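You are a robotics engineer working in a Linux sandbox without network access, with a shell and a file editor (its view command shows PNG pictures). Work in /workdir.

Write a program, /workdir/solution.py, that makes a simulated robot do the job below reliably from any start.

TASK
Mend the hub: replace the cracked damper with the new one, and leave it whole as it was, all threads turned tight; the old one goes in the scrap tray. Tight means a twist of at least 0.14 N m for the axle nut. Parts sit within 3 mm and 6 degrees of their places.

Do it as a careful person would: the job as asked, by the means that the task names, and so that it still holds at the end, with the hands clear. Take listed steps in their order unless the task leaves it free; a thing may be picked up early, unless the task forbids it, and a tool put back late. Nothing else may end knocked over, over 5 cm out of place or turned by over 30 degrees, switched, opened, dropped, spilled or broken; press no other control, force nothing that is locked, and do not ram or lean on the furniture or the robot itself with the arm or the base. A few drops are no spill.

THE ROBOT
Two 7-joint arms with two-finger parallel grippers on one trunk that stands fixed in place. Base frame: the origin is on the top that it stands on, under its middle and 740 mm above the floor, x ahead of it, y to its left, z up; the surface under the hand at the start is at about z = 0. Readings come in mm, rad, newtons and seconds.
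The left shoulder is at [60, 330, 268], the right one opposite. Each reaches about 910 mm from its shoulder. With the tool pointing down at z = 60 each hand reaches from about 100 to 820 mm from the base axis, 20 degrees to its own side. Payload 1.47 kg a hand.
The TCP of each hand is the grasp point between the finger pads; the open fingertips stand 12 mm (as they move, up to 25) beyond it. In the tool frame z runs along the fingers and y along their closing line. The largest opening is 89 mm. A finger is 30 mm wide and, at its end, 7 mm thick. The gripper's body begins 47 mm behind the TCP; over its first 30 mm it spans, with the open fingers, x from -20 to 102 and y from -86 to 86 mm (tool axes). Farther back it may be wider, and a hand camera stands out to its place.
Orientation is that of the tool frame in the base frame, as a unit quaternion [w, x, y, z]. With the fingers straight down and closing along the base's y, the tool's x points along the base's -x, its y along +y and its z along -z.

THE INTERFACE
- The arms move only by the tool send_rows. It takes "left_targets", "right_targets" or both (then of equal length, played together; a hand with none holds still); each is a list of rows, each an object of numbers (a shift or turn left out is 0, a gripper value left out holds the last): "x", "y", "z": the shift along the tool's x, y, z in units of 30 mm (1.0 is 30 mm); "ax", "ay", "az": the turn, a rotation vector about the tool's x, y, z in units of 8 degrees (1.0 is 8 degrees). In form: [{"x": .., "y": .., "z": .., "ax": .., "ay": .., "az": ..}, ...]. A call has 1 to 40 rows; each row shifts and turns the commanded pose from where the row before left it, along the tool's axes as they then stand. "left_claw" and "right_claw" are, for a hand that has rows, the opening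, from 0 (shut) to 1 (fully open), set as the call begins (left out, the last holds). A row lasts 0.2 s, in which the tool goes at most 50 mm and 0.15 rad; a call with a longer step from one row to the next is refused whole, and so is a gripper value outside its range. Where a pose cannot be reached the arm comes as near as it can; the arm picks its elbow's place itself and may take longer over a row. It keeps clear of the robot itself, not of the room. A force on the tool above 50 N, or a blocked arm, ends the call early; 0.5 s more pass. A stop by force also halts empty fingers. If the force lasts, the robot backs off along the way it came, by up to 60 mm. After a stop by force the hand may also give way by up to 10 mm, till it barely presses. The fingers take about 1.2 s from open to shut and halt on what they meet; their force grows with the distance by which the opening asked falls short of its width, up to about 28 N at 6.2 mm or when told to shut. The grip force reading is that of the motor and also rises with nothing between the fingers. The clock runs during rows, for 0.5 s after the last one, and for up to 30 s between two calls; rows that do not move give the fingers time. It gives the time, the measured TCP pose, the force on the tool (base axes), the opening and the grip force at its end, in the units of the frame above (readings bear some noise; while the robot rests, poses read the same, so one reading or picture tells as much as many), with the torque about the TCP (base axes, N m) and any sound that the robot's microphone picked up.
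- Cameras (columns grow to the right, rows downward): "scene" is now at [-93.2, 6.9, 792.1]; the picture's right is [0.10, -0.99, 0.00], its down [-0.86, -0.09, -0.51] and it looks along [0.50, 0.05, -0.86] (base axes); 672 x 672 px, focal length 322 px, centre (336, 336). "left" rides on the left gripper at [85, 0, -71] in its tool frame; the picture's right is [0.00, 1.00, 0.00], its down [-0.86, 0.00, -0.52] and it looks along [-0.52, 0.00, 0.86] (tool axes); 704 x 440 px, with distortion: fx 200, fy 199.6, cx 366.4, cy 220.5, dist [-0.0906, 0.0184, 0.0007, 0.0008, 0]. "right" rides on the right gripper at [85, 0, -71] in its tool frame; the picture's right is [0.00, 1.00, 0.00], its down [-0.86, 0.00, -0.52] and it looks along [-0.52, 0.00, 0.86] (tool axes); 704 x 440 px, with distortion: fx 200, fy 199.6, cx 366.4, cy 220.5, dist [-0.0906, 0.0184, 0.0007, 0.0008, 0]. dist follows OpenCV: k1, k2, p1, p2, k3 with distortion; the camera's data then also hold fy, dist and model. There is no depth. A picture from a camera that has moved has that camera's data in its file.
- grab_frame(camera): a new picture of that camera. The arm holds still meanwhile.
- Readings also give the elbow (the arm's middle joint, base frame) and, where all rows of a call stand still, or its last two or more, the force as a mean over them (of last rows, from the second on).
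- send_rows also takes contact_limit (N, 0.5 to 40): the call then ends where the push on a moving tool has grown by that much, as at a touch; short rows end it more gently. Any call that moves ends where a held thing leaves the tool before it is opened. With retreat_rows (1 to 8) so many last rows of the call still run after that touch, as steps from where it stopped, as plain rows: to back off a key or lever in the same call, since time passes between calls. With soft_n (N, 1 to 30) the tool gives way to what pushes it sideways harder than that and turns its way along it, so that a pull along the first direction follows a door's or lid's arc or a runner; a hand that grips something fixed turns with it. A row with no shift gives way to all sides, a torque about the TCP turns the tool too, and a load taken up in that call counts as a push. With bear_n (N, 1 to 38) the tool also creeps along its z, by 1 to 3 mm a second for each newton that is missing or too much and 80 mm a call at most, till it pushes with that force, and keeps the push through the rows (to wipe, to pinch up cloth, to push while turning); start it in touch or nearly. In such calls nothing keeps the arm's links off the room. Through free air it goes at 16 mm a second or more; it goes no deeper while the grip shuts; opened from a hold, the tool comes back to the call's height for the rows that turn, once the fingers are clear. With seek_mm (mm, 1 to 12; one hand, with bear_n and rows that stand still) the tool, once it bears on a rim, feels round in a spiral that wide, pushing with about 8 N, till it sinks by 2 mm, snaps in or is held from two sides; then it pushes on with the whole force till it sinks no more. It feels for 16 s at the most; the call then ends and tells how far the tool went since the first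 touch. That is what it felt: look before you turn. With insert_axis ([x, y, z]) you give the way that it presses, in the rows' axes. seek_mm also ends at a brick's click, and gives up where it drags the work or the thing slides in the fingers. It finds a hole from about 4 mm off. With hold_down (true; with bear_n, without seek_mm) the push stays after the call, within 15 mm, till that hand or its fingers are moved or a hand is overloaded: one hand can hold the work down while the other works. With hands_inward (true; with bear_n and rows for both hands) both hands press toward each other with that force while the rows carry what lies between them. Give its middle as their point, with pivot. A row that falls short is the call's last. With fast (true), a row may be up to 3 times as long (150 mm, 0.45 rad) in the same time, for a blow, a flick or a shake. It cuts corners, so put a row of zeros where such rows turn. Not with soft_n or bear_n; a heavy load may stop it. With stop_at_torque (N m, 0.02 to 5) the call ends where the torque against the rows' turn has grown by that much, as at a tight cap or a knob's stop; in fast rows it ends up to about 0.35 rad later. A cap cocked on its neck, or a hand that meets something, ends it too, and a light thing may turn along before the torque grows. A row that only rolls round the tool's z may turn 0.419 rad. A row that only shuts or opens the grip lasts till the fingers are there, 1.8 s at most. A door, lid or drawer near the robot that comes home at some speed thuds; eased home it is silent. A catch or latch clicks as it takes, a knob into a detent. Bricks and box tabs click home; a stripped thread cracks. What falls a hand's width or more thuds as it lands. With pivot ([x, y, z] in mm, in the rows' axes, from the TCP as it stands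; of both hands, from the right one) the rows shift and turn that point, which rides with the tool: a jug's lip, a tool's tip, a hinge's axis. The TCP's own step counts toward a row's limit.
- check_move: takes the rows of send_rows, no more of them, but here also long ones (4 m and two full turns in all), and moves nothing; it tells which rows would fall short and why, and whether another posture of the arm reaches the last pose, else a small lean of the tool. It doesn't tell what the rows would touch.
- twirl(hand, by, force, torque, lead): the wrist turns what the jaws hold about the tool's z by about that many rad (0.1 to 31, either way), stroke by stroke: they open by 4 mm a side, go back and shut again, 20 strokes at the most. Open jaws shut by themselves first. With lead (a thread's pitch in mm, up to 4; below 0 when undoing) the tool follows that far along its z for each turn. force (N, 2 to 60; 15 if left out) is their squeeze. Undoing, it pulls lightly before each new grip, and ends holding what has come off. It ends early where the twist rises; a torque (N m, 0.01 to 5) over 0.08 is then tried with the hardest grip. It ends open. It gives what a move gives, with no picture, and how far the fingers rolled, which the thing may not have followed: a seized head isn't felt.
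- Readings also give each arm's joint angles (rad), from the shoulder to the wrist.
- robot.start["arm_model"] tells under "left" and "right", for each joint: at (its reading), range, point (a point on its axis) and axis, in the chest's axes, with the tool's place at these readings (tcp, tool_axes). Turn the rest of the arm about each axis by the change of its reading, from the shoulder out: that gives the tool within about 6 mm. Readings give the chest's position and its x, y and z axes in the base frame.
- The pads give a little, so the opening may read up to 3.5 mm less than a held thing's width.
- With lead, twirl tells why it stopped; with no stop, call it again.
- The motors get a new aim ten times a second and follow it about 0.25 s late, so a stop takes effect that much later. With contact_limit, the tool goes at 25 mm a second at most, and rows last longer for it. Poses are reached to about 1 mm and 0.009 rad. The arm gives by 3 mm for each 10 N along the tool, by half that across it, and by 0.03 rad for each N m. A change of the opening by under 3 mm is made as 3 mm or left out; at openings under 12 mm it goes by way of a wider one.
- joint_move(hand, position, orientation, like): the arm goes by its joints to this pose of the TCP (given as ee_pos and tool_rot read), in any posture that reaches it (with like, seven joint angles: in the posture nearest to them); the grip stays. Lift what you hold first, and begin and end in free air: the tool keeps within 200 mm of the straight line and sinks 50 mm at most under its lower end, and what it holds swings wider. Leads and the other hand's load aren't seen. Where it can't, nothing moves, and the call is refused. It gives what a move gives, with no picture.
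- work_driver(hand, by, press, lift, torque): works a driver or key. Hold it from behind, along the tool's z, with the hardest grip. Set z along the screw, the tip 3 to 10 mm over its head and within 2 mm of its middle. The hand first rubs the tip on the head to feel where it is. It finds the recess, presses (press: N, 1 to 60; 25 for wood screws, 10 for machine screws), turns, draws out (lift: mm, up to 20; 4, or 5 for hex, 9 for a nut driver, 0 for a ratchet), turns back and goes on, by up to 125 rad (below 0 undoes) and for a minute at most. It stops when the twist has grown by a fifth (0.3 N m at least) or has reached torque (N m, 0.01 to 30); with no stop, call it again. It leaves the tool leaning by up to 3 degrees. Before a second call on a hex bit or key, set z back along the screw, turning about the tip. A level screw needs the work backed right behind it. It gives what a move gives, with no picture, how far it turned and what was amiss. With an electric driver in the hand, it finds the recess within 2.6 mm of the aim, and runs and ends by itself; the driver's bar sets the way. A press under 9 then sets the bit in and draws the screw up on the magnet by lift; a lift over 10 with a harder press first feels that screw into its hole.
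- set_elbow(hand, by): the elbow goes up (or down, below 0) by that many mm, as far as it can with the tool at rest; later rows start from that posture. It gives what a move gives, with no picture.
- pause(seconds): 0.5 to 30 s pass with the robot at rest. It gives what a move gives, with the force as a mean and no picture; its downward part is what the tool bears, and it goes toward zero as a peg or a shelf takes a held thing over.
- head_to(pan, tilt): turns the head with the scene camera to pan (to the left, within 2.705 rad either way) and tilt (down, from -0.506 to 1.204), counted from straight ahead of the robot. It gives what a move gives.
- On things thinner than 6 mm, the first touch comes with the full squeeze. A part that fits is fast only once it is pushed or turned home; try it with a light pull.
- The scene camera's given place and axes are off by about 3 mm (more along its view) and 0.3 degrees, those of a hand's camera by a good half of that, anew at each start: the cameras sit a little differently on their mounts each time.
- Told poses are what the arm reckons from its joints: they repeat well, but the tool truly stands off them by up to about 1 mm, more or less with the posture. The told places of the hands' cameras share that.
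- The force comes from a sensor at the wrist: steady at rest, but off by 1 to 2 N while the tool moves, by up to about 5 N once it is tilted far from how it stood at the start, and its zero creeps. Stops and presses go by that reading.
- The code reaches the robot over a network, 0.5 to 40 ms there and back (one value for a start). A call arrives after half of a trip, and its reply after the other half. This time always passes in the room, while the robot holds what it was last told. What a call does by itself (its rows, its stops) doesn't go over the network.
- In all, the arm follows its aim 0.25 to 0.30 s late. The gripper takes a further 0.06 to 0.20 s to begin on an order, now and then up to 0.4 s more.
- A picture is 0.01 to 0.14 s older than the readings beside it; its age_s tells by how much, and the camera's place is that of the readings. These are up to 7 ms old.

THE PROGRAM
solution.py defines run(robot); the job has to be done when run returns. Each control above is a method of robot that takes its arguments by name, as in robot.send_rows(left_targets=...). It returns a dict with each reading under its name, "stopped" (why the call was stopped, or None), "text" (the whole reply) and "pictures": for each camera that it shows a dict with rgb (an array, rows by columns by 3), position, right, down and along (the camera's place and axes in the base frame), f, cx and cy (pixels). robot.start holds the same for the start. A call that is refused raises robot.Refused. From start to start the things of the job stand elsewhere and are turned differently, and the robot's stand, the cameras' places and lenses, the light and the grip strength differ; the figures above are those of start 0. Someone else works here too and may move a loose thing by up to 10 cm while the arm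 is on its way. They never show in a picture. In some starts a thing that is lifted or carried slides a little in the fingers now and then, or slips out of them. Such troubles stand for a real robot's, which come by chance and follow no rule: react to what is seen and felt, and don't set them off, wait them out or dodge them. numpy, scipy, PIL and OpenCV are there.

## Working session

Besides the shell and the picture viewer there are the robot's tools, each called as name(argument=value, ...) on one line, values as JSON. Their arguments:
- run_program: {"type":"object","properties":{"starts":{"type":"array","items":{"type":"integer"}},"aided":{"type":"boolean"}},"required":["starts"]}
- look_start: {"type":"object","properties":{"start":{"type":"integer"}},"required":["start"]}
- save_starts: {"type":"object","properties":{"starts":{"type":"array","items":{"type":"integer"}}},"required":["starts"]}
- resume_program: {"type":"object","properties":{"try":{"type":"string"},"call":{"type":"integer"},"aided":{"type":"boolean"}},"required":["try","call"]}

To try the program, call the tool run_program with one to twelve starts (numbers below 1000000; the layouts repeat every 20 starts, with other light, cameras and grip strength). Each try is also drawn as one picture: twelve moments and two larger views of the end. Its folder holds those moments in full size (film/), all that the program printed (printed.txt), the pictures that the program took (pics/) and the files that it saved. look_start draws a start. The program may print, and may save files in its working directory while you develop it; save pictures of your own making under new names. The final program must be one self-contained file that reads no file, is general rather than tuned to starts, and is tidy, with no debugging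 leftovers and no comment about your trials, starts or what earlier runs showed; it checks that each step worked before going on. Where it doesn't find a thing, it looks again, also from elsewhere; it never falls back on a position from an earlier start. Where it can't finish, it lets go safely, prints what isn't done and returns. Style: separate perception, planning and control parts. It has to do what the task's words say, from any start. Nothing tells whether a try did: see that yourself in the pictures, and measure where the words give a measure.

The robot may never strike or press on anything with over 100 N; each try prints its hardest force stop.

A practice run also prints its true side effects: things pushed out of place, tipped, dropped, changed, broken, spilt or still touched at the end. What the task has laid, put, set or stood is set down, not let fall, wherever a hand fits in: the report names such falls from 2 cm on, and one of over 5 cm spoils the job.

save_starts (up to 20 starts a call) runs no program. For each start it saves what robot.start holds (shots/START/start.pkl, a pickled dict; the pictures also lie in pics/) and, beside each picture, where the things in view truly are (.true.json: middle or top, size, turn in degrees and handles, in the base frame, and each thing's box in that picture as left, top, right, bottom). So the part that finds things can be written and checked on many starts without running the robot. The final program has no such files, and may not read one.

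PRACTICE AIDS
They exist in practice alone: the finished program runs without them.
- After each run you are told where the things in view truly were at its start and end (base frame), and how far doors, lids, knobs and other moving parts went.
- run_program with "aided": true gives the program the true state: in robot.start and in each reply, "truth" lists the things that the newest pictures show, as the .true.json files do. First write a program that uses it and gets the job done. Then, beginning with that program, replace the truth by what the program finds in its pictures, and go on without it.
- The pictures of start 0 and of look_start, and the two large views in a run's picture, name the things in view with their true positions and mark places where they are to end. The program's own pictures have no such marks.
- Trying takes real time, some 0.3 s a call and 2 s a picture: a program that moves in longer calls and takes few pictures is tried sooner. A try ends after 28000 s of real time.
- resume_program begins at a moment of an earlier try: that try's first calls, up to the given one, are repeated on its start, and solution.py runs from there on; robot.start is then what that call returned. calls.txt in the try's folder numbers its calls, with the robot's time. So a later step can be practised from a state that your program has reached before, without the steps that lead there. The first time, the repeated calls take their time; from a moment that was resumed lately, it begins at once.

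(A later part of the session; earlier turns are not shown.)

run_program(starts=[24,39,40,41,44,14,10,15], aided=true)

```text
start 24: the program ran to its end; ended at 852 s after 256 calls; force stops 0; side effects: none; picture: runs/031_start24/film.png
truly, at the start (base frame, mm): damper middle [169.0, -70.0, 24.0], turned 136.0 degrees; sprocket carrier middle [234.0, -205.0, 119.0], turned -90.0 degrees; axle collar middle [234.0, -205.0, 156.0], turned -90.0 degrees; axle washer middle [234.0, -205.0, 166.0], turned -90.0 degrees; axle nut middle [234.0, -205.0, 174.0], turned -90.0 degrees; scrap tray top [322.0, 125.0, 16.0], turned -90.0 degrees; scrap tray middle [322.0, 125.0, 26.0], turned -90.0 degrees; wheel hub middle [234.0, -205.0, 98.0], turned -90.0 degrees; hub leaflet middle [577.0, -513.0, 133.0], turned -91.0 degrees; hub board middle [302.0, -205.0, 10.0], turned -90.0 degrees
truly, at the end (base frame, mm): damper middle [169.0, -71.0, 24.0], turned 136.0 degrees; damper middle [262.0, -234.0, 100.0], turned -45.0 degrees; damper middle [262.0, -177.0, 100.0], turned 45.0 degrees; damper middle [206.0, -177.0, 100.0], turned 135.0 degrees; sprocket carrier middle [261.0, -304.0, 81.0], turned -88.0 degrees; axle collar middle [393.0, -188.0, 21.0], turned -82.0 degrees; axle washer middle [282.0, -534.0, 20.0], turned -120.0 degrees; axle nut middle [394.0, -248.0, 19.0], turned 60.0 degrees; cracked damper middle [206.0, -234.0, 100.0], turned -135.0 degrees; scrap tray top [322.0, 125.0, 16.0], turned -90.0 degrees; blue work t-shirt middle [268.0, 343.0, 43.0], its own corners (two of the hem, then the upper outer ends) [[385.0, 309.0, 2.0], [315.0, 450.0, 2.0], [264.0, 421.0, 9.0], [293.0, 301.0, 1.0]], the middle of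 its top edge [201.0, 447.0, 5.0], 12% lying open; hub leaflet middle [577.0, -513.0, 133.0], turned -91.0 degrees; wheel hub middle [234.0, -205.0, 98.0], turned -90.0 degrees; red bullet plug middle [102.0, 566.0, 6.0], turned 180.0 degrees; hub board middle [302.0, -205.0, 10.0], turned -90.0 degrees
Mishap: the axle nut slipped out of the fingers.
Mishap: the axle nut slipped out of the fingers.
Mishap: the sprocket carrier slipped out of the fingers.
Stopped: the sprocket carrier is not to be seen. Not done: take off the sprocket carrier; find the cracked damper; put the cracked damper in the tray; fit the new damper; refit the sprocket carrier; refit the collar; refit the washer; refit and tighten the axle nut; check that the cracked damper is still in the tray; take the hands away.

start 39: the program ran to its end; ended at 1736 s after 541 calls; force stops 0; side effects: none; picture: runs/031_start39/film.png
truly, at the start (base frame, mm): damper middle [371.0, 31.0, 24.0], turned 135.0 degrees; sprocket carrier middle [284.0, -105.0, 119.0], turned -90.0 degrees; axle collar middle [284.0, -105.0, 156.0], turned -90.0 degrees; axle washer middle [284.0, -105.0, 166.0], turned -90.0 degrees; axle nut middle [284.0, -105.0, 174.0], turned -90.0 degrees; scrap tray top [372.0, 225.0, 16.0], turned -90.0 degrees; scrap tray middle [372.0, 225.0, 26.0], turned -90.0 degrees; wheel hub middle [284.0, -105.0, 98.0], turned -90.0 degrees; hub board middle [352.0, -105.0, 10.0], turned -90.0 degrees
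truly, at the end (base frame, mm): damper middle [313.0, -134.0, 100.0], turned -44.0 degrees; damper middle [313.0, -77.0, 100.0], turned 45.0 degrees; damper middle [256.0, -77.0, 100.0], turned 136.0 degrees; sprocket carrier middle [285.0, -105.0, 119.0], turned -89.0 degrees; axle collar middle [285.0, -105.0, 156.0], turned -97.0 degrees; axle washer middle [285.0, -105.0, 166.0], turned 12.0 degrees; axle nut middle [284.0, -105.0, 174.0], turned 65.0 degrees; cracked damper middle [378.0, 214.0, 33.0], turned 175.0 degrees; scrap tray top [374.0, 212.0, 16.0], turned -101.0 degrees; blue work t-shirt middle [318.0, 443.0, 43.0], its own corners (two of the hem, then the upper outer ends) [[434.0, 409.0, 2.0], [364.0, 551.0, 2.0], [314.0, 521.0, 9.0], [343.0, 401.0, 1.0]], the middle of its top edge [251.0, 547.0, 5.0], 12% lying open; hub leaflet middle [627.0, -457.0, 133.0], turned -93.0 degrees; scrap tray middle [374.0, 212.0, 26.0], turned -101.0 degrees
Mishap: the axle nut slipped out of the fingers.
Mishap: the washer slipped out of the fingers.
Mishap: the fingers did not close well on the washer.
Mishap: the fingers did not close well on the washer.
Mishap: the fingers did not close well on the washer.
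Mishap: the fingers did not close well on the washer.
Mishap: the cracked damper slipped out of the fingers.
Mishap: the new damper slipped out of the fingers.
Mishap: the sprocket carrier slipped out of the fingers.
Mishap: the washer slipped out of the fingers.
Mishap: the axle nut slipped out of the fingers.

start 40: the program ran to its end; ended at 1370 s after 419 calls; force stops 1, the hardest at 50 N; side effects: none; picture: runs/031_start40/film.png
truly, at the start (base frame, mm): damper middle [343.0, 78.0, 24.0], turned -132.0 degrees; damper middle [256.0, -77.0, 100.0], turned 135.0 degrees; sprocket carrier middle [284.0, -105.0, 119.0], turned -90.0 degrees; axle collar middle [284.0, -105.0, 156.0], turned -90.0 degrees; axle washer middle [284.0, -105.0, 166.0], turned -90.0 degrees; axle nut middle [284.0, -105.0, 174.0], turned -90.0 degrees; scrap tray top [372.0, 225.0, 16.0], turned -90.0 degrees; wheel hub middle [284.0, -105.0, 98.0], turned -90.0 degrees; hub board middle [352.0, -105.0, 10.0], turned -90.0 degrees; scrap tray middle [372.0, 225.0, 26.0], turned -90.0 degrees; hub leaflet middle [642.0, -336.0, 133.0], turned -91.0 degrees
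truly, at the end (base frame, mm): damper middle [313.0, -133.0, 100.0], turned -44.0 degrees; damper middle [313.0, -77.0, 100.0], turned 45.0 degrees; damper middle [257.0, -77.0, 100.0], turned 136.0 degrees; sprocket carrier middle [285.0, -105.0, 119.0], turned -89.0 degrees; axle collar middle [285.0, -106.0, 156.0], turned -141.0 degrees; axle washer middle [284.0, -106.0, 166.0], turned 8.0 degrees; axle nut middle [284.0, -105.0, 174.0], turned 29.0 degrees; cracked damper middle [373.0, 226.0, 28.0], turned 90.0 degrees; scrap tray top [373.0, 226.0, 16.0], turned -90.0 degrees; blue work t-shirt middle [318.0, 443.0, 43.0], its own corners (two of the hem, then the upper outer ends) [[434.0, 409.0, 2.0], [364.0, 551.0, 2.0], [314.0, 521.0, 9.0], [343.0, 401.0, 1.0]], the middle of its top edge [251.0, 547.0, 5.0], 12% lying open; scrap tray middle [373.0, 226.0, 26.0], turned -90.0 degrees; hub leaflet middle [642.0, -336.0, 133.0], turned -91.0 degrees
Mishap: the washer slipped out of the fingers.
Mishap: the fingers did not close well on the washer.
Mishap: the washer slipped out of the fingers.
Mishap: the collar slipped out of the fingers.
Mishap: the cracked damper slipped out of the fingers.
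Mishap: the new damper slipped out of the fingers.
Mishap: the fingers met something on the way down to the new damper.

start 41: the program ran to its end; ended at 1457 s after 407 calls; force stops 0; side effects: none; picture: runs/031_start41/film.png
truly, at the start (base frame, mm): damper middle [152.0, -55.0, 24.0], turned -8.0 degrees; damper middle [262.0, -177.0, 100.0], turned 45.0 degrees; damper middle [206.0, -177.0, 100.0], turned 135.0 degrees; sprocket carrier middle [234.0, -205.0, 119.0], turned -90.0 degrees; axle collar middle [234.0, -205.0, 156.0], turned -90.0 degrees; axle washer middle [234.0, -205.0, 166.0], turned -90.0 degrees; axle nut middle [234.0, -205.0, 174.0], turned -90.0 degrees; cracked damper middle [206.0, -233.0, 100.0], turned -135.0 degrees; scrap tray top [322.0, 125.0, 16.0], turned -90.0 degrees; wheel hub middle [234.0, -205.0, 98.0], turned -90.0 degrees; hub board middle [302.0, -205.0, 10.0], turned -90.0 degrees; scrap tray middle [322.0, 125.0, 26.0], turned -90.0 degrees; hub leaflet middle [585.0, -516.0, 133.0], turned -89.0 degrees
truly, at the end (base frame, mm): damper middle [205.0, -234.0, 100.0], turned -135.0 degrees; damper middle [262.0, -177.0, 100.0], turned 45.0 degrees; damper middle [205.0, -176.0, 100.0], turned 135.0 degrees; sprocket carrier middle [233.0, -206.0, 119.0], turned -90.0 degrees; axle collar middle [234.0, -205.0, 156.0], turned -97.0 degrees; axle washer middle [234.0, -206.0, 166.0], turned -89.0 degrees; axle nut middle [234.0, -205.0, 174.0], turned -82.0 degrees; cracked damper middle [322.0, 127.0, 39.0], turned -180.0 degrees; scrap tray top [322.0, 125.0, 16.0], turned -90.0 degrees; blue work t-shirt middle [268.0, 343.0, 43.0], its own corners (two of the hem, then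 the upper outer ends) [[385.0, 309.0, 2.0], [315.0, 450.0, 2.0], [264.0, 421.0, 9.0], [293.0, 301.0, 1.0]], the middle of its top edge [201.0, 447.0, 5.0], 12% lying open; hub leaflet middle [585.0, -516.0, 133.0], turned -89.0 degrees; wheel hub middle [234.0, -205.0, 98.0], turned -90.0 degrees; red bullet plug middle [102.0, 566.0, 6.0], turned 180.0 degrees; hub board middle [302.0, -205.0, 10.0], turned -90.0 degrees
Mishap: the axle nut slipped out of the fingers.
Mishap: the sprocket carrier slipped out of the fingers.
Mishap: the cracked damper slipped out of the fingers.
Mishap: the new damper slipped out of the fingers.

start 44: the program ran to its end; ended at 808 s after 287 calls; force stops 1, the hardest at 50 N; side effects: none; picture: runs/031_start44/film.png
truly, at the start (base frame, mm): damper middle [169.0, -70.0, 24.0], turned 136.0 degrees; damper middle [262.0, -233.0, 100.0], turned -45.0 degrees; damper middle [206.0, -177.0, 100.0], turned 135.0 degrees; sprocket carrier middle [234.0, -205.0, 119.0], turned -90.0 degrees; axle collar middle [234.0, -205.0, 156.0], turned -90.0 degrees; axle washer middle [234.0, -205.0, 166.0], turned -90.0 degrees; axle nut middle [234.0, -205.0, 174.0], turned -90.0 degrees; cracked damper middle [206.0, -233.0, 100.0], turned -135.0 degrees; scrap tray top [322.0, 125.0, 16.0], turned -90.0 degrees; wheel hub middle [234.0, -205.0, 98.0], turned -90.0 degrees; hub leaflet middle [577.0, -513.0, 133.0], turned -91.0 degrees; scrap tray middle [322.0, 125.0, 26.0], turned -90.0 degrees; hub board middle [302.0, -205.0, 10.0], turned -90.0 degrees
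truly, at the end (base frame, mm): damper middle [169.0, -70.0, 24.0], turned 136.0 degrees; damper middle [206.0, -177.0, 100.0], turned 136.0 degrees; sprocket carrier middle [234.0, -205.0, 119.0], turned -89.0 degrees; axle collar middle [234.0, -205.0, 156.0], turned -89.0 degrees; axle washer middle [282.0, -395.0, 13.0], turned -160.0 degrees; axle nut middle [395.0, -249.0, 19.0], turned -180.0 degrees; scrap tray top [322.0, 125.0, 16.0], turned -90.0 degrees; blue work t-shirt middle [268.0, 343.0, 43.0], its own corners (two of the hem, then the upper outer ends) [[385.0, 309.0, 2.0], [315.0, 450.0, 2.0], [264.0, 421.0, 9.0], [293.0, 301.0, 1.0]], the middle of its top edge [201.0, 447.0, 5.0], 12% lying open; hub leaflet middle [577.0, -513.0, 133.0], turned -91.0 degrees; wheel hub middle [234.0, -205.0, 98.0], turned -90.0 degrees; red bullet plug middle [102.0, 566.0, 6.0], turned 180.0 degrees; hub board middle [302.0, -205.0, 10.0], turned -90.0 degrees
Mishap: the axle nut slipped out of the fingers.
Mishap: the washer slipped out of the fingers.
Mishap: the washer slipped out of the fingers.
Mishap: the fingers did not close well on the washer.
Mishap: there is no room to take the washer.
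Mishap: there is no room to take the washer.
Mishap: there is no room to take the washer.
Mishap: the washer slipped out of the fingers.
Mishap: the washer slipped out of the fingers.
Mishap: the fingers did not close well on the washer.
Mishap: the fingers did not close well on the washer.
Stopped: too many mishaps. Not done: take off the washer; take off the collar; take off the sprocket carrier; find the cracked damper; put the cracked damper in the tray; fit the new damper; refit the sprocket carrier; refit the collar; refit the washer; refit and tighten the axle nut; check that the cracked damper is still in the tray; take the hands away.

start 14: the program ran to its end; ended at 1132 s after 370 calls; force stops 0; side effects: none; picture: runs/031_start14/film.png
truly, at the start (base frame, mm): damper middle [366.0, 28.0, 24.0], turned -7.0 degrees; sprocket carrier middle [284.0, -155.0, 119.0], turned -90.0 degrees; axle collar middle [284.0, -155.0, 156.0], turned -90.0 degrees; axle washer middle [284.0, -155.0, 166.0], turned -90.0 degrees; axle nut middle [284.0, -155.0, 174.0], turned -90.0 degrees; scrap tray top [372.0, 175.0, 16.0], turned -90.0 degrees; scrap tray middle [372.0, 175.0, 26.0], turned -90.0 degrees; wheel hub middle [284.0, -155.0, 98.0], turned -90.0 degrees; hub board middle [352.0, -155.0, 10.0], turned -90.0 degrees; blue work t-shirt middle [318.0, 393.0, 43.0], its own corners (two of the hem, then the upper outer ends) [[434.0, 359.0, 2.0], [364.0, 501.0, 2.0], [314.0, 471.0, 9.0], [343.0, 351.0, 1.0]], the middle of its top edge [251.0, 497.0, 5.0], 12% lying open
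truly, at the end (base frame, mm): damper middle [312.0, -127.0, 100.0], turned 45.0 degrees; damper middle [255.0, -127.0, 100.0], turned 136.0 degrees; sprocket carrier middle [284.0, -156.0, 119.0], turned -89.0 degrees; axle collar middle [284.0, -155.0, 156.0], turned -79.0 degrees; axle washer middle [283.0, -155.0, 166.0], turned -90.0 degrees; axle nut middle [284.0, -155.0, 174.0], turned -140.0 degrees; cracked damper middle [377.0, 177.0, 28.0], turned -91.0 degrees; scrap tray top [372.0, 175.0, 16.0], turned -90.0 degrees; blue work t-shirt middle [318.0, 393.0, 43.0], its own corners (two of the hem, then the upper outer ends) [[434.0, 359.0, 2.0], [364.0, 501.0, 2.0], [314.0, 471.0, 9.0], [343.0, 351.0, 1.0]], the middle of its top edge [251.0, 497.0, 5.0], 12% lying open; yellow bullet plug middle [224.0, 616.0, 6.0], turned -180.0 degrees; green bullet plug middle [260.0, 646.0, 6.0], turned -180.0 degrees; red bullet plug middle [152.0, 616.0, 6.0], turned -180.0 degrees; hub leaflet middle [643.0, -476.0, 133.0], turned -90.0 degrees; wheel hub middle [284.0, -155.0, 98.0], turned -90.0 degrees; scrap tray middle [372.0, 175.0, 26.0], turned -90.0 degrees; hub board middle [352.0, -155.0, 10.0], turned -90.0 degrees
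Mishap: the axle nut slipped out of the fingers.
Mishap: the right hand did not get to its goal: out of reach.
Mishap: the new damper slipped out of the fingers.
Mishap: the collar slipped out of the fingers.
Mishap: the fingers met something on the way down to the collar.
Mishap: the fingers met something on the way down to the collar.

start 10: the program ran to its end; ended at 1740 s after 530 calls; force stops 0; side effects: none; picture: runs/031_start10/film.png
truly, at the start (base frame, mm): damper middle [275.0, 111.0, 24.0], turned -131.0 degrees; damper middle [262.0, -27.0, 100.0], turned 45.0 degrees; damper middle [206.0, -27.0, 100.0], turned 135.0 degrees; sprocket carrier middle [234.0, -55.0, 119.0], turned -90.0 degrees; axle collar middle [234.0, -55.0, 156.0], turned -90.0 degrees; axle washer middle [234.0, -55.0, 166.0], turned -90.0 degrees; axle nut middle [234.0, -55.0, 174.0], turned -90.0 degrees; cracked damper middle [206.0, -83.0, 100.0], turned -135.0 degrees; scrap tray top [322.0, 275.0, 16.0], turned -90.0 degrees; wheel hub middle [234.0, -55.0, 98.0], turned -90.0 degrees; hub board middle [302.0, -55.0, 10.0], turned -90.0 degrees; scrap tray middle [322.0, 275.0, 26.0], turned -90.0 degrees; hub leaflet middle [591.0, -361.0, 133.0], turned -90.0 degrees
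truly, at the end (base frame, mm): damper middle [205.0, -84.0, 101.0], turned -136.0 degrees; damper middle [263.0, -84.0, 100.0], turned -44.0 degrees; damper middle [263.0, -27.0, 100.0], turned 45.0 degrees; damper middle [206.0, -27.0, 100.0], turned 135.0 degrees; sprocket carrier middle [253.0, -90.0, 149.0], turned -116.0 degrees; axle collar middle [395.0, -40.0, 21.0], turned -113.0 degrees; axle washer middle [282.0, -385.0, 20.0], turned -120.0 degrees; axle nut middle [396.0, -98.0, 19.0], turned 124.0 degrees; cracked damper middle [321.0, 276.0, 33.0], turned 3.0 degrees; scrap tray top [322.0, 275.0, 16.0], turned -90.0 degrees; blue work t-shirt middle [268.0, 493.0, 43.0], its own corners (two of the hem, then the upper outer ends) [[385.0, 459.0, 2.0], [315.0, 600.0, 2.0], [264.0, 571.0, 9.0], [293.0, 451.0, 1.0]], the middle of its top edge [201.0, 597.0, 5.0], 12% lying open; scrap tray middle [322.0, 275.0, 26.0], turned -90.0 degrees; hub leaflet middle [591.0, -361.0, 133.0], turned -90.0 degrees; yellow bullet plug middle [174.0, 716.0, 6.0], turned 180.0 degrees; green bullet plug middle [210.0, 746.0, 6.0], turned 180.0 degrees
Mishap: the axle nut slipped out of the fingers.
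Mishap: the collar slipped out of the fingers.
Mishap: the cracked damper slipped out of the fingers.
Mishap: the right hand did not get to its goal: stopped in row 10 (right hand): the arm was blocked (forearm on something outside); the commanded pose is now the measured one.
Mishap: the new damper slipped out of the fingers.
Mishap: the sprocket carrier slipped out of the fingers.
Mishap: the right hand did not get to its goal: stopped in row 22 (right hand): the arm was blocked (forearm on something outside); the commanded pose is now the measured one.
Stopped: the sprocket carrier is not to be seen. Not done: refit the sprocket carrier; refit the collar; refit the washer; refit and tighten the axle nut; check that the cracked damper is still in the tray; take the hands away.

start 15: the program ran to its end; ended at 2067 s after 804 calls; force stops 0; side effects: hub cracked was dropped, not set down; picture: runs/031_start15/film.png
truly, at the start (base frame, mm): damper middle [259.0, 14.0, 24.0], turned -117.0 degrees; damper middle [256.0, -127.0, 100.0], turned 135.0 degrees; sprocket carrier middle [284.0, -155.0, 119.0], turned -90.0 degrees; axle collar middle [284.0, -155.0, 156.0], turned -90.0 degrees; axle washer middle [284.0, -155.0, 166.0], turned -90.0 degrees; axle nut middle [284.0, -155.0, 174.0], turned -90.0 degrees; scrap tray top [372.0, 175.0, 16.0], turned -90.0 degrees; wheel hub middle [284.0, -155.0, 98.0], turned -90.0 degrees; hub board middle [352.0, -155.0, 10.0], turned -90.0 degrees; hub leaflet middle [623.0, -413.0, 133.0], turned -91.0 degrees; scrap tray middle [372.0, 175.0, 26.0], turned -90.0 degrees
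truly, at the end (base frame, mm): damper middle [256.0, -184.0, 100.0], turned -134.0 degrees; damper middle [255.0, -127.0, 100.0], turned 136.0 degrees; sprocket carrier middle [284.0, -156.0, 119.0], turned -89.0 degrees; axle collar middle [285.0, -156.0, 156.0], turned -94.0 degrees; axle washer middle [335.0, -468.0, 13.0], turned -162.0 degrees; axle nut middle [444.0, -198.0, 19.0], turned 61.0 degrees; cracked damper middle [410.0, 152.0, 38.0], turned 26.0 degrees; scrap tray top [372.0, 175.0, 16.0], turned -90.0 degrees; blue work t-shirt middle [318.0, 393.0, 43.0], its own corners (two of the hem, then the upper outer ends) [[434.0, 359.0, 2.0], [364.0, 501.0, 2.0], [314.0, 471.0, 9.0], [343.0, 351.0, 1.0]], the middle of its top edge [251.0, 497.0, 5.0], 12% lying open; hub leaflet middle [623.0, -413.0, 133.0], turned -91.0 degrees; red bullet plug middle [152.0, 616.0, 6.0], turned -180.0 degrees; wheel hub middle [284.0, -155.0, 98.0], turned -90.0 degrees; scrap tray middle [372.0, 175.0, 26.0], turned -90.0 degrees; hub board middle [352.0, -155.0, 10.0], turned -90.0 degrees
Mishap: the axle nut slipped out of the fingers.
Mishap: the collar slipped out of the fingers.
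Mishap: the sprocket carrier slipped out of the fingers.
Mishap: the cracked damper slipped out of the fingers.
Mishap: the new damper slipped out of the fingers.
Mishap: the washer slipped out of the fingers.
Mishap: the fingers did not close well on the washer.
Mishap: the fingers did not close well on the washer.
Mishap: the washer does not stay in its place.
Mishap: the washer does not stay in its place.
Mishap: the fingers met something on the way down to the washer.
Mishap: the fingers met something on the way down to the washer.
Mishap: the fingers met something on the way down to the washer.
Mishap: the fingers met something on the way down to the washer.
Mishap: the fingers met something on the way down to the washer.
Stopped: too many mishaps. Not done: refit the washer; refit and tighten the axle nut; check that the cracked damper is still in the tray; take the hands away.
```

```bash
cd /workdir; wc -l src/*.py; cat dev/build.sh; ls runs | tail -30
```

```text
  178 src/10_geometry.py
  195 src/20_parts.py
  404 src/30_vision.py
  284 src/40_planning.py
  178 src/50_control.py
  405 src/60_job.py
 1644 total
cd /workdir && cat src/*.py "$@" > solution.py && python3 -c "import ast;ast.parse(open('solution.py').read())" && wc -l solution.py
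023_start42
023_start43
023_start44
023_start45
024_start39
025_start0
026_start46
026_start47
026_start48
026_start49
026_start50
026_start51
026_start52
026_start53
026_start54
026_start55
026_start56
026_start57
027_start54
028_start54
029_start54
030_start54
031_start10
031_start14
031_start15
031_start24
031_start39
031_start40
031_start41
031_start44
```

```bash
cd /workdir; cat src/10_geometry.py src/20_parts.py
```

```text
"""Mend the hub: take it apart, swap the cracked damper for the new one, and build it up again.

Lengths are in mm and forces in N. Angles are in degrees unless a name says otherwise.
A pose is a 4 x 4 matrix. The file has four parts: models, perception, planning and control.
"""
import math
from contextlib import suppress
from copy import copy
from dataclasses import dataclass, replace
from functools import lru_cache, partial

import cv2
import numpy as np
from scipy.ndimage import maximum_filter
from scipy.spatial import ConvexHull
from scipy.spatial.transform import Rotation


# ======================================================================================
# Models: frames, and the shapes of the parts
# ======================================================================================

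def turn(axis, degrees):
    return small_move(degrees * np.eye(6)[3 + "xyz".index(axis)])


def shift(x=0.0, y=0.0, z=0.0):
    pose = np.eye(4)
    pose[:3, 3] = x, y, z
    return pose


def upright(x, y, z, yaw=0.0):
    return shift(x, y, z) @ turn("z", yaw)


def raised(pose, height):
    return shift(z=height) @ pose


def backed(tool, distance):
    """A tool pose drawn back along its fingers."""
    return tool @ shift(z=-distance)


def spun(pose, angle):
    """A pose turned about the vertical through its origin."""
    return shift(*pose[:3, 3]) @ turn("z", angle) @ shift(*-pose[:3, 3]) @ pose


def small_move(step):
    """The pose made of a shift step[:3] and a rotation vector step[3:]."""
    pose = shift(*step[:3])
    pose[:3, :3] = cv2.Rodrigues(np.radians(np.asarray(step[3:], float)))[0]
    return pose


def step_between(start, goal):
    """The step that small_move turns into the way from start to goal."""
    way = inverse(start) @ goal
    return np.r_[way[:3, 3], np.degrees(Rotation.from_matrix(way[:3, :3]).as_rotvec())]


def apply(pose, points):
    return np.asarray(points, float) @ pose[:3, :3].T + pose[:3, 3]


def inverse(pose):
    return np.linalg.inv(pose)


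def heading(pose):
    """The turn about the vertical of a pose whose z points more or less up or down."""
    up = math.copysign(1.0, pose[2, 2])
    return math.degrees(math.atan2(pose[1, 0] - up * pose[0, 1], pose[0, 0] + up * pose[1, 1]))


def tilt(pose):
    return math.degrees(math.acos(np.clip(pose[2, 2], -1.0, 1.0)))


def wrap(angle, period=360.0):
    return (angle + period / 2) % period - period / 2


def apart(a, b):
    """The level distance between two poses."""
    return float(np.linalg.norm(a[:2, 3] - b[:2, 3]))


def alike(a, b, within):
    """Whether two poses differ by less than so many mm and degrees."""
    return np.abs(step_between(a, b)).max() < within


def ring(radius, z, count=32, centre=(0.0, 0.0), phase=0.0):
    angles = np.radians(phase) + np.arange(count) * 2 * np.pi / count
    return np.c_[centre[0] + radius * np.cos(angles), centre[1] + radius * np.sin(angles), np.full(count, z)]


def prism(radius, low, high, **options):
    return np.vstack([ring(radius, low, **options), ring(radius, high, **options)])


def block(xs, ys, zs):
    return np.stack(np.meshgrid(xs, ys, zs, indexing="ij"), axis=-1).reshape(-1, 3).astype(float)


class Shape:
    """A rigid thing as convex solids, with closed outlines marked on its level faces.

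    Edges are kept as sample points with their direction and the normals of the two faces
    that meet there. Plain solids hide edges but show none of their own. Hollow ones are
    plain, and other things may lie in them.
    """

    def __init__(self, solids=(), marks=(), plain=(), hollow=(), spacing=1.5):
        self.hulls = [ConvexHull(points) for points in [*solids, *plain, *hollow]]
        self.planes = [np.unique(hull.equations.round(5), axis=0) for hull in self.hulls]
        self.filled = self.planes[:len(solids) + len(plain)]
        self.corners = np.vstack([hull.points for hull in self.hulls])
        self.centres = np.array([hull.points.mean(axis=0) for hull in self.hulls])
        self.radii = np.array([np.linalg.norm(hull.points - hull.points.mean(axis=0), axis=1).max() for hull in self.hulls])
        edges = []
        for hull in self.hulls[:len(solids)]:
            normals = hull.equations[:, :3]
            for face, neighbours in enumerate(hull.neighbors):
                for k, other in enumerate(neighbours):
                    if other > face and normals[face] @ normals[other] < 0.9999:
                        a, b = hull.points[np.delete(hull.simplices[face], k)]
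                        edges.append((a, b, normals[face], normals[other], normals[face] @ normals[other] < 0.8))
        for outline, facing in marks:
            normal = np.array([0.0, 0.0, facing])
            edges += [(a, b, normal, normal, True) for a, b in zip(outline, np.roll(outline, -1, axis=0))]
        samples = []
        for a, b, first, second, sharp in edges:
            length = np.linalg.norm(b - a)
            count = max(1, round(length / spacing))
            samples += [[*(a + (b - a) * (i + 0.5) / count), *((b - a) / length), *first, *second, sharp]
                        for i in range(count)]
        samples = np.array(samples, float).reshape(-1, 13)
        points, _, first, second = np.split(samples[:, :12], 4, axis=1)
        flush = self.holds(points + 0.2 * (first - second)) | self.holds(points + 0.2 * (second - first))
        samples = samples[~flush | self.holds(points + 0.2 * (first + second)) | (first == second).all(axis=1)]
        self.points, self.tangents, self.first, self.second = np.split(samples[:, :12], 4, axis=1)
        self.sharp = samples[:, 12] > 0

    def drawn_in(self, points):
        """Points of the surface, moved a little way into the body."""
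        return 0.8 * points + 0.2 * self.corners.mean(axis=0)

    def holds(self, points, depth=0.0):
        return np.any([(points @ planes[:, :3].T + planes[:, 3]).max(axis=1) < -depth for planes in self.filled], axis=0)

    def hides(self, eye, points, margin):
        """Which points lie behind this shape, grown by margin, as seen from eye (all in its frame)."""
        hidden, sight, centres = np.zeros(len(points), bool), points - eye, self.centres - eye
        along, square = centres @ sight.T, (sight * sight).sum(axis=1)
        share = np.clip(along / square, 0, 1)
        near = (centres * centres).sum(axis=1)[:, None] - share * (2 * along - share * square) < (self.radii[:, None] + 2) ** 2
        for index in np.flatnonzero(near.any(axis=1)):
            planes, rays = self.planes[index], near[index] & ~hidden
            slope = planes[:, :3] @ sight[rays].T + 1e-9
            crossing = (margin - planes[:, :3] @ eye - planes[:, 3])[:, None] / slope
            hidden[rays] = np.where(slope < 0, crossing, 0.0).max(axis=0) < np.where(slope > 0, crossing, 1.0).min(axis=0)
        return hidden

    def edges(self, pose, eye, screens=()):
        """The points and directions (own frame) of the edges seen from eye past (shape, pose) screens."""
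        local_eye = apply(inverse(pose), eye)
        sight = local_eye - self.points
        first, second = (sight * self.first).sum(1) > 0, (sight * self.second).sum(1) > 0
        keep = np.flatnonzero((first != second) | (first & self.sharp))
        keep = keep[~self.hides(local_eye, self.points[keep], -0.25)]
        for shape, place in screens:
            into = inverse(place)
            keep = keep[~shape.hides(apply(into, eye), apply(into @ pose, self.points[keep]), 0.8)]
        return self.points[keep], self.tangents[keep]


SPROCKET_TOP = 38.7
LEVEL, UPSIDE_DOWN = np.eye(4), turn("x", 180)


def polar(radius, angle):
    return radius * math.cos(math.radians(angle)), radius * math.sin(math.radians(angle))


def bore(radius, height):
    return [(ring(radius, height, 24), 1), (ring(radius, 0.0, 24), -1)]


def carrier_shape(whole=True):
    """The sprocket with its boss, or the round boss alone."""
    top = SPROCKET_TOP
    boss = np.vstack([ring(23.85, top, 64), ring(23.2, 53.0, 64)])
    rings = [(ring(radius, 55.0, count), 1) for radius, count in ((18.3, 48), (10.9, 32), (6.3, 20))]
    if not whole:
        return Shape([boss], rings)
    teeth = [(*polar(radius, 10 * tooth + angle), top) for tooth in range(36)
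             for angle, radius in ((-1.5, 69.4), (1.5, 69.4), (4.3, 76.0), (5.7, 76.0))]
    holes = [(ring(6.45, top, 12, polar(56.9, angle)), 1) for angle in range(0, 360, 45)]
    bolts = [prism(6.2, top, top + 5.5, count=6, centre=polar(40.4, angle)) for angle in range(45, 360, 90)]
    return Shape([boss, *bolts], [(np.array(teeth), 1), *holes, *rings],
                 [prism(76.0, top - 5, top), prism(56.0, 0.0, top), prism(18.3, top, 55.0)], spacing=2.5)


def damper_shape(squeeze=1.0):
    """Two rubber blocks and the bridge that joins them. The origin lies 40 mm out from the axle, along x."""
    def layer(side, z, inset):
        outer, inner, gap, slot = 57.0 - inset, 26.4 + inset, 5.5 + inset, 2.6 + inset / 2
        arc = np.linspace(math.asin(slot / outer), math.pi / 4 - math.asin(gap / outer), 5)
        ends = (math.asin(slot / inner), math.pi / 4 - math.asin(gap / inner))
        return [(radius * math.cos(angle) - 40, side * squeeze * radius * math.sin(angle), z)
                for radius, angles in ((outer, arc), (inner, ends)) for angle in angles]

    blocks = [np.array([point for z, inset in ((0, 1.4), (4, 0), (21, 0), (24, 1.4)) for point in layer(side, z, inset)])
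              for side in (1, -1)]
    return Shape([*blocks, block((-6.3, 8.9), (-3.35, 3.35), (19, 24))])


def tray_shape():
    walls = [block((-70, 70), (side * 46, side * 50), (0, 28)) for side in (1, -1)]
    walls += [block((side * 66, side * 70), (-46, 46), (0, 28)) for side in (1, -1)]
    return Shape([*walls, block((-66, 66), (-46, 46), (0, 4))], spacing=4.0)


FULL_OPENING, CAMERA = 89.0, (85.0, 0.0, -71.0)
SLACK = 12.0


def finger_reach(width):
    """How far the fingertips stand beyond the TCP at this opening."""
    return math.sqrt(60.0 ** 2 - ((width - 14) / 2) ** 2) - 34.8


def hand_down(x, y, z, direction):
    """The tool pose with the fingers straight down and the camera standing out in this direction."""
    return upright(x, y, z, direction) @ turn("x", 180)


def finger_points(width, side, profile):
    """Corners of one finger in the tool frame, from (back from the tip, out from the pad) pairs."""
    return np.array([(x, side * (width / 2 + out), finger_reach(width) - back)
                     for back, out in profile for x in (-15, 0, 15)])


def hand_shape(width):
    """What of the hand stands in its own camera's way."""
    profiles = (((0, 0), (0, 7), (18, 11), (48, 0), (48, 11)), ((42, 0), (40, 17), (80, 42), (90, 0)))
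    fingers = [finger_points(width, side, profile) for side in (1, -1) for profile in profiles]
    return Shape(plain=[*fingers, block((-40, 15), (-58, 58), (-120, -44))])


@lru_cache(maxsize=64)
def hand_points(width):
    """Points on the outside of fingers, body, camera and wrist, in the tool frame."""
    profile = ((0, 0), (0, 7), (18, 11), (30, 11), (42, 18), (55, 25), (68, 35), (85, 42))
    return np.vstack([finger_points(width, 1, profile), finger_points(width, -1, profile),
                      block((-22, 0, 22), np.linspace(-45, 45, 7), (-47,)),
                      block((-40, 40), (-40, -20, 0, 20, 40), (-80,)),
                      block(np.linspace(30, 104, 7), (-16, 0, 16), (-68,)),
                      *(ring(50, -back, 8) for back in range(120, 300, 40))])


@dataclass(frozen=True, eq=False)
class Grip:
    """A way to hold a part."""
    tool: np.ndarray              # the tool's pose in the part's frame
    width: float
    opening: float                # with which the fingers come in
    drawback: float = 0.0
    slack: float = 0.0            # how far above its place the part may be let go, for the fingertips' sake


def pinches(width, opening, tips, directions, x=0.0, **options):
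    """Grips from above, with the fingertips at the given height in the part's frame."""
    return tuple(Grip(hand_down(x, 0, tips + finger_reach(width), direction), width, opening, **options)
                 for direction in directions)


def pinches_round(width, opening, frames, depths):
    """Grips that close along the y of a frame and come from all round it, the tips so deep past its origin."""
    ways = [frame @ turn("y", angle) @ turn("z", flip) for frame in frames for angle in range(0, 360, 15) for flip in (0, 180)]
    return tuple(Grip(way @ shift(aside, 0, depth - finger_reach(width)), width, opening,
                      1 + (max(depths) - depth) / 5 + abs(aside) / 20, slack=SLACK)
                 for way in ways for depth in depths for aside in (-7, 0, 7))


def diameters(height, angles):
    return [upright(0, 0, height, angle) for angle in angles]


@dataclass(frozen=True, eq=False)
class Part:
    """A thing on the bench. Its origin is the middle of its underside."""
    name: str
    shape: Shape
    colour: str
    period: float                 # the turn after which it looks the same; 0 if it is round
    seat: float = 0.0             # the height of its underside on the whole hub
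    grips: tuple = ()             # the grips with which it can be fitted
    spare_grips: tuple = ()       # further grips, for where it lies awkwardly
    attitudes: tuple = (LEVEL,)   # the ways in which it can rest, from upright to the farthest from that
    weight: float = 0.0
    squeezed: Shape = None        # its shape in the fingers, if it is soft

    @property
    def height(self):
        return float(self.shape.corners[:, 2].max())

    @property
    def radius(self):
        return float(np.linalg.norm(self.shape.corners[:, :2], axis=1).max())

    def middle(self, pose):
        return apply(pose, (0.0, 0.0, self.height / 2))

    def likeness(self, pose):
        """How near a pose comes to each of the attitudes, from -1 to 1."""
        return [attitude[2, :3] @ pose[2, :3] for attitude in self.attitudes]

    def plainest(self, pose):
        """Of the poses that look like this one, the nearest to an attitude."""
        return max((pose @ turn("z", angle) for angle in range(0, 360, self.period or 2)), key=lambda pose: max(self.likeness(pose)))

    def leanings(self):
        """Attitudes some 30 degrees apart that cover the ways in which it may lean."""
        slopes = range(0, round(max(60, *map(tilt, self.attitudes))) + 1, 30)
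        counts = [max(1, round(math.sin(math.radians(slope)) * self.period / 30)) for slope in slopes]
        return [turn("y", slope) @ turn("z", self.period * k / count) for slope, count in zip(slopes, counts) for k in range(count)]

    def resting(self, attitude):
        """Its pose when it lies on the level z = 0 in this attitude, its middle over the origin."""
        return shift(*-self.middle(attitude)[:2], -apply(attitude, self.shape.corners)[:, 2].min()) @ attitude


ALL_ROUND = range(0, 360, 30)
NUT = Part("axle nut", Shape([prism(10.95, 1.8, 13, count=6), prism(12.2, 0, 1.8)], bore(5.9, 13), spacing=1.2),
           "brass", 60, 167.5, pinches(19.0, 36, 2.5, range(0, 360, 60)),
           pinches_round(19.0, 36, diameters(6.5, (0, 60, 120)), (0, 2.5, 5))
           + pinches_round(21.5, 36, diameters(6.5, (90,)), (0, 2.5, 5)),
           (LEVEL, turn("x", 90), turn("y", 90), UPSIDE_DOWN))
WASHER = Part("washer", Shape([prism(13.95, 0, 2.5, count=48)], bore(6.7, 2.5), spacing=1.2), "brass", 0, 165.0,
              pinches(28.0, 40, -4.0, ALL_ROUND) + pinches(28.0, 35, -0.5, ALL_ROUND, drawback=2.0))
COLLAR = Part("collar", Shape([prism(10.9, 0, 18, count=40)], bore(6.8, 18), spacing=1.2),
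              "steel", 0, 147.0, pinches(22.0, 38, 4.0, ALL_ROUND),
              pinches_round(22.0, 36, diameters(9, range(0, 180, 30)), (0, 3, 6)), (LEVEL, turn("y", 90)))
CARRIER = Part("sprocket carrier", carrier_shape(), "steel", 90, 92.0, pinches(47.5, 64, 40.5, range(0, 360, 90)),
               weight=6.8)
NEW_DAMPER = Part("new damper", damper_shape(), "black", 360, 88.0, pinches(70.0, 81, 16.0, (0, 180), x=14.0),
                  pinches_round(70.0, 84, [shift(4, 0, 12)], (-3, 3, 9))
                  + pinches_round(34.0, 50, [upright(0, 0, 12, 90)], (-4, 2, 8))
                  + pinches_round(24.0, 40, [shift(2, 0, 12) @ turn("x", 90)], (0, 10)),
                  (LEVEL, turn("y", 90), turn("y", -90), turn("x", 90) @ turn("z", 45), turn("x", -90) @ turn("z", -45),
                   UPSIDE_DOWN), squeezed=damper_shape(0.96))
OLD_DAMPER = replace(NEW_DAMPER, name="cracked damper", colour="tan", spare_grips=(),  # scrap may be put down in any way
                     grips=NEW_DAMPER.grips + tuple(replace(grip, drawback=grip.drawback + 5) for grip in NEW_DAMPER.spare_grips))
TRAY = Part("scrap tray", tray_shape(), "red", 180)
REST = Part("washer rest", Shape([block((-25, 25), (-3, 3), (0, 7))]), "tan", 180)
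BOSS = carrier_shape(whole=False)

# The hub on its block, and the board. Their frame lies on the bench under the axle, with x away from the robot.
BOARD_TOP, BLOCK_TOP, RIM_TOP, AXLE_TOP = 12.0, 34.5, 103.0, 184.0
BOARD_X, BOARD_Y = (-82.0, 218.0), (-400.0, 400.0)
REST_PLACE = shift(48, -332, BOARD_TOP)
TRAY_FLOOR = 4.0
THREAD_PITCH, THREAD_START = 1.25, 174.5
POCKETS = [upright(0, 0, NEW_DAMPER.seat, angle) @ shift(40) for angle in range(45, 360, 90)]
HUB = Shape([block((-79.7, 79.7), (-79.7, 79.7), (BOARD_TOP, BLOCK_TOP))],
            [(ring(radius, z, 64), 1) for radius, z in ((74.1, 86.8), (25.5, 107.0), (15.9, 107.0))],
            [prism(74, BLOCK_TOP, 86.7), prism(25.4, 86.7, 106.9), prism(6.0, RIM_TOP, AXLE_TOP, count=12)],
            [prism(63.5, 86.7, RIM_TOP)], spacing=2.5)
```

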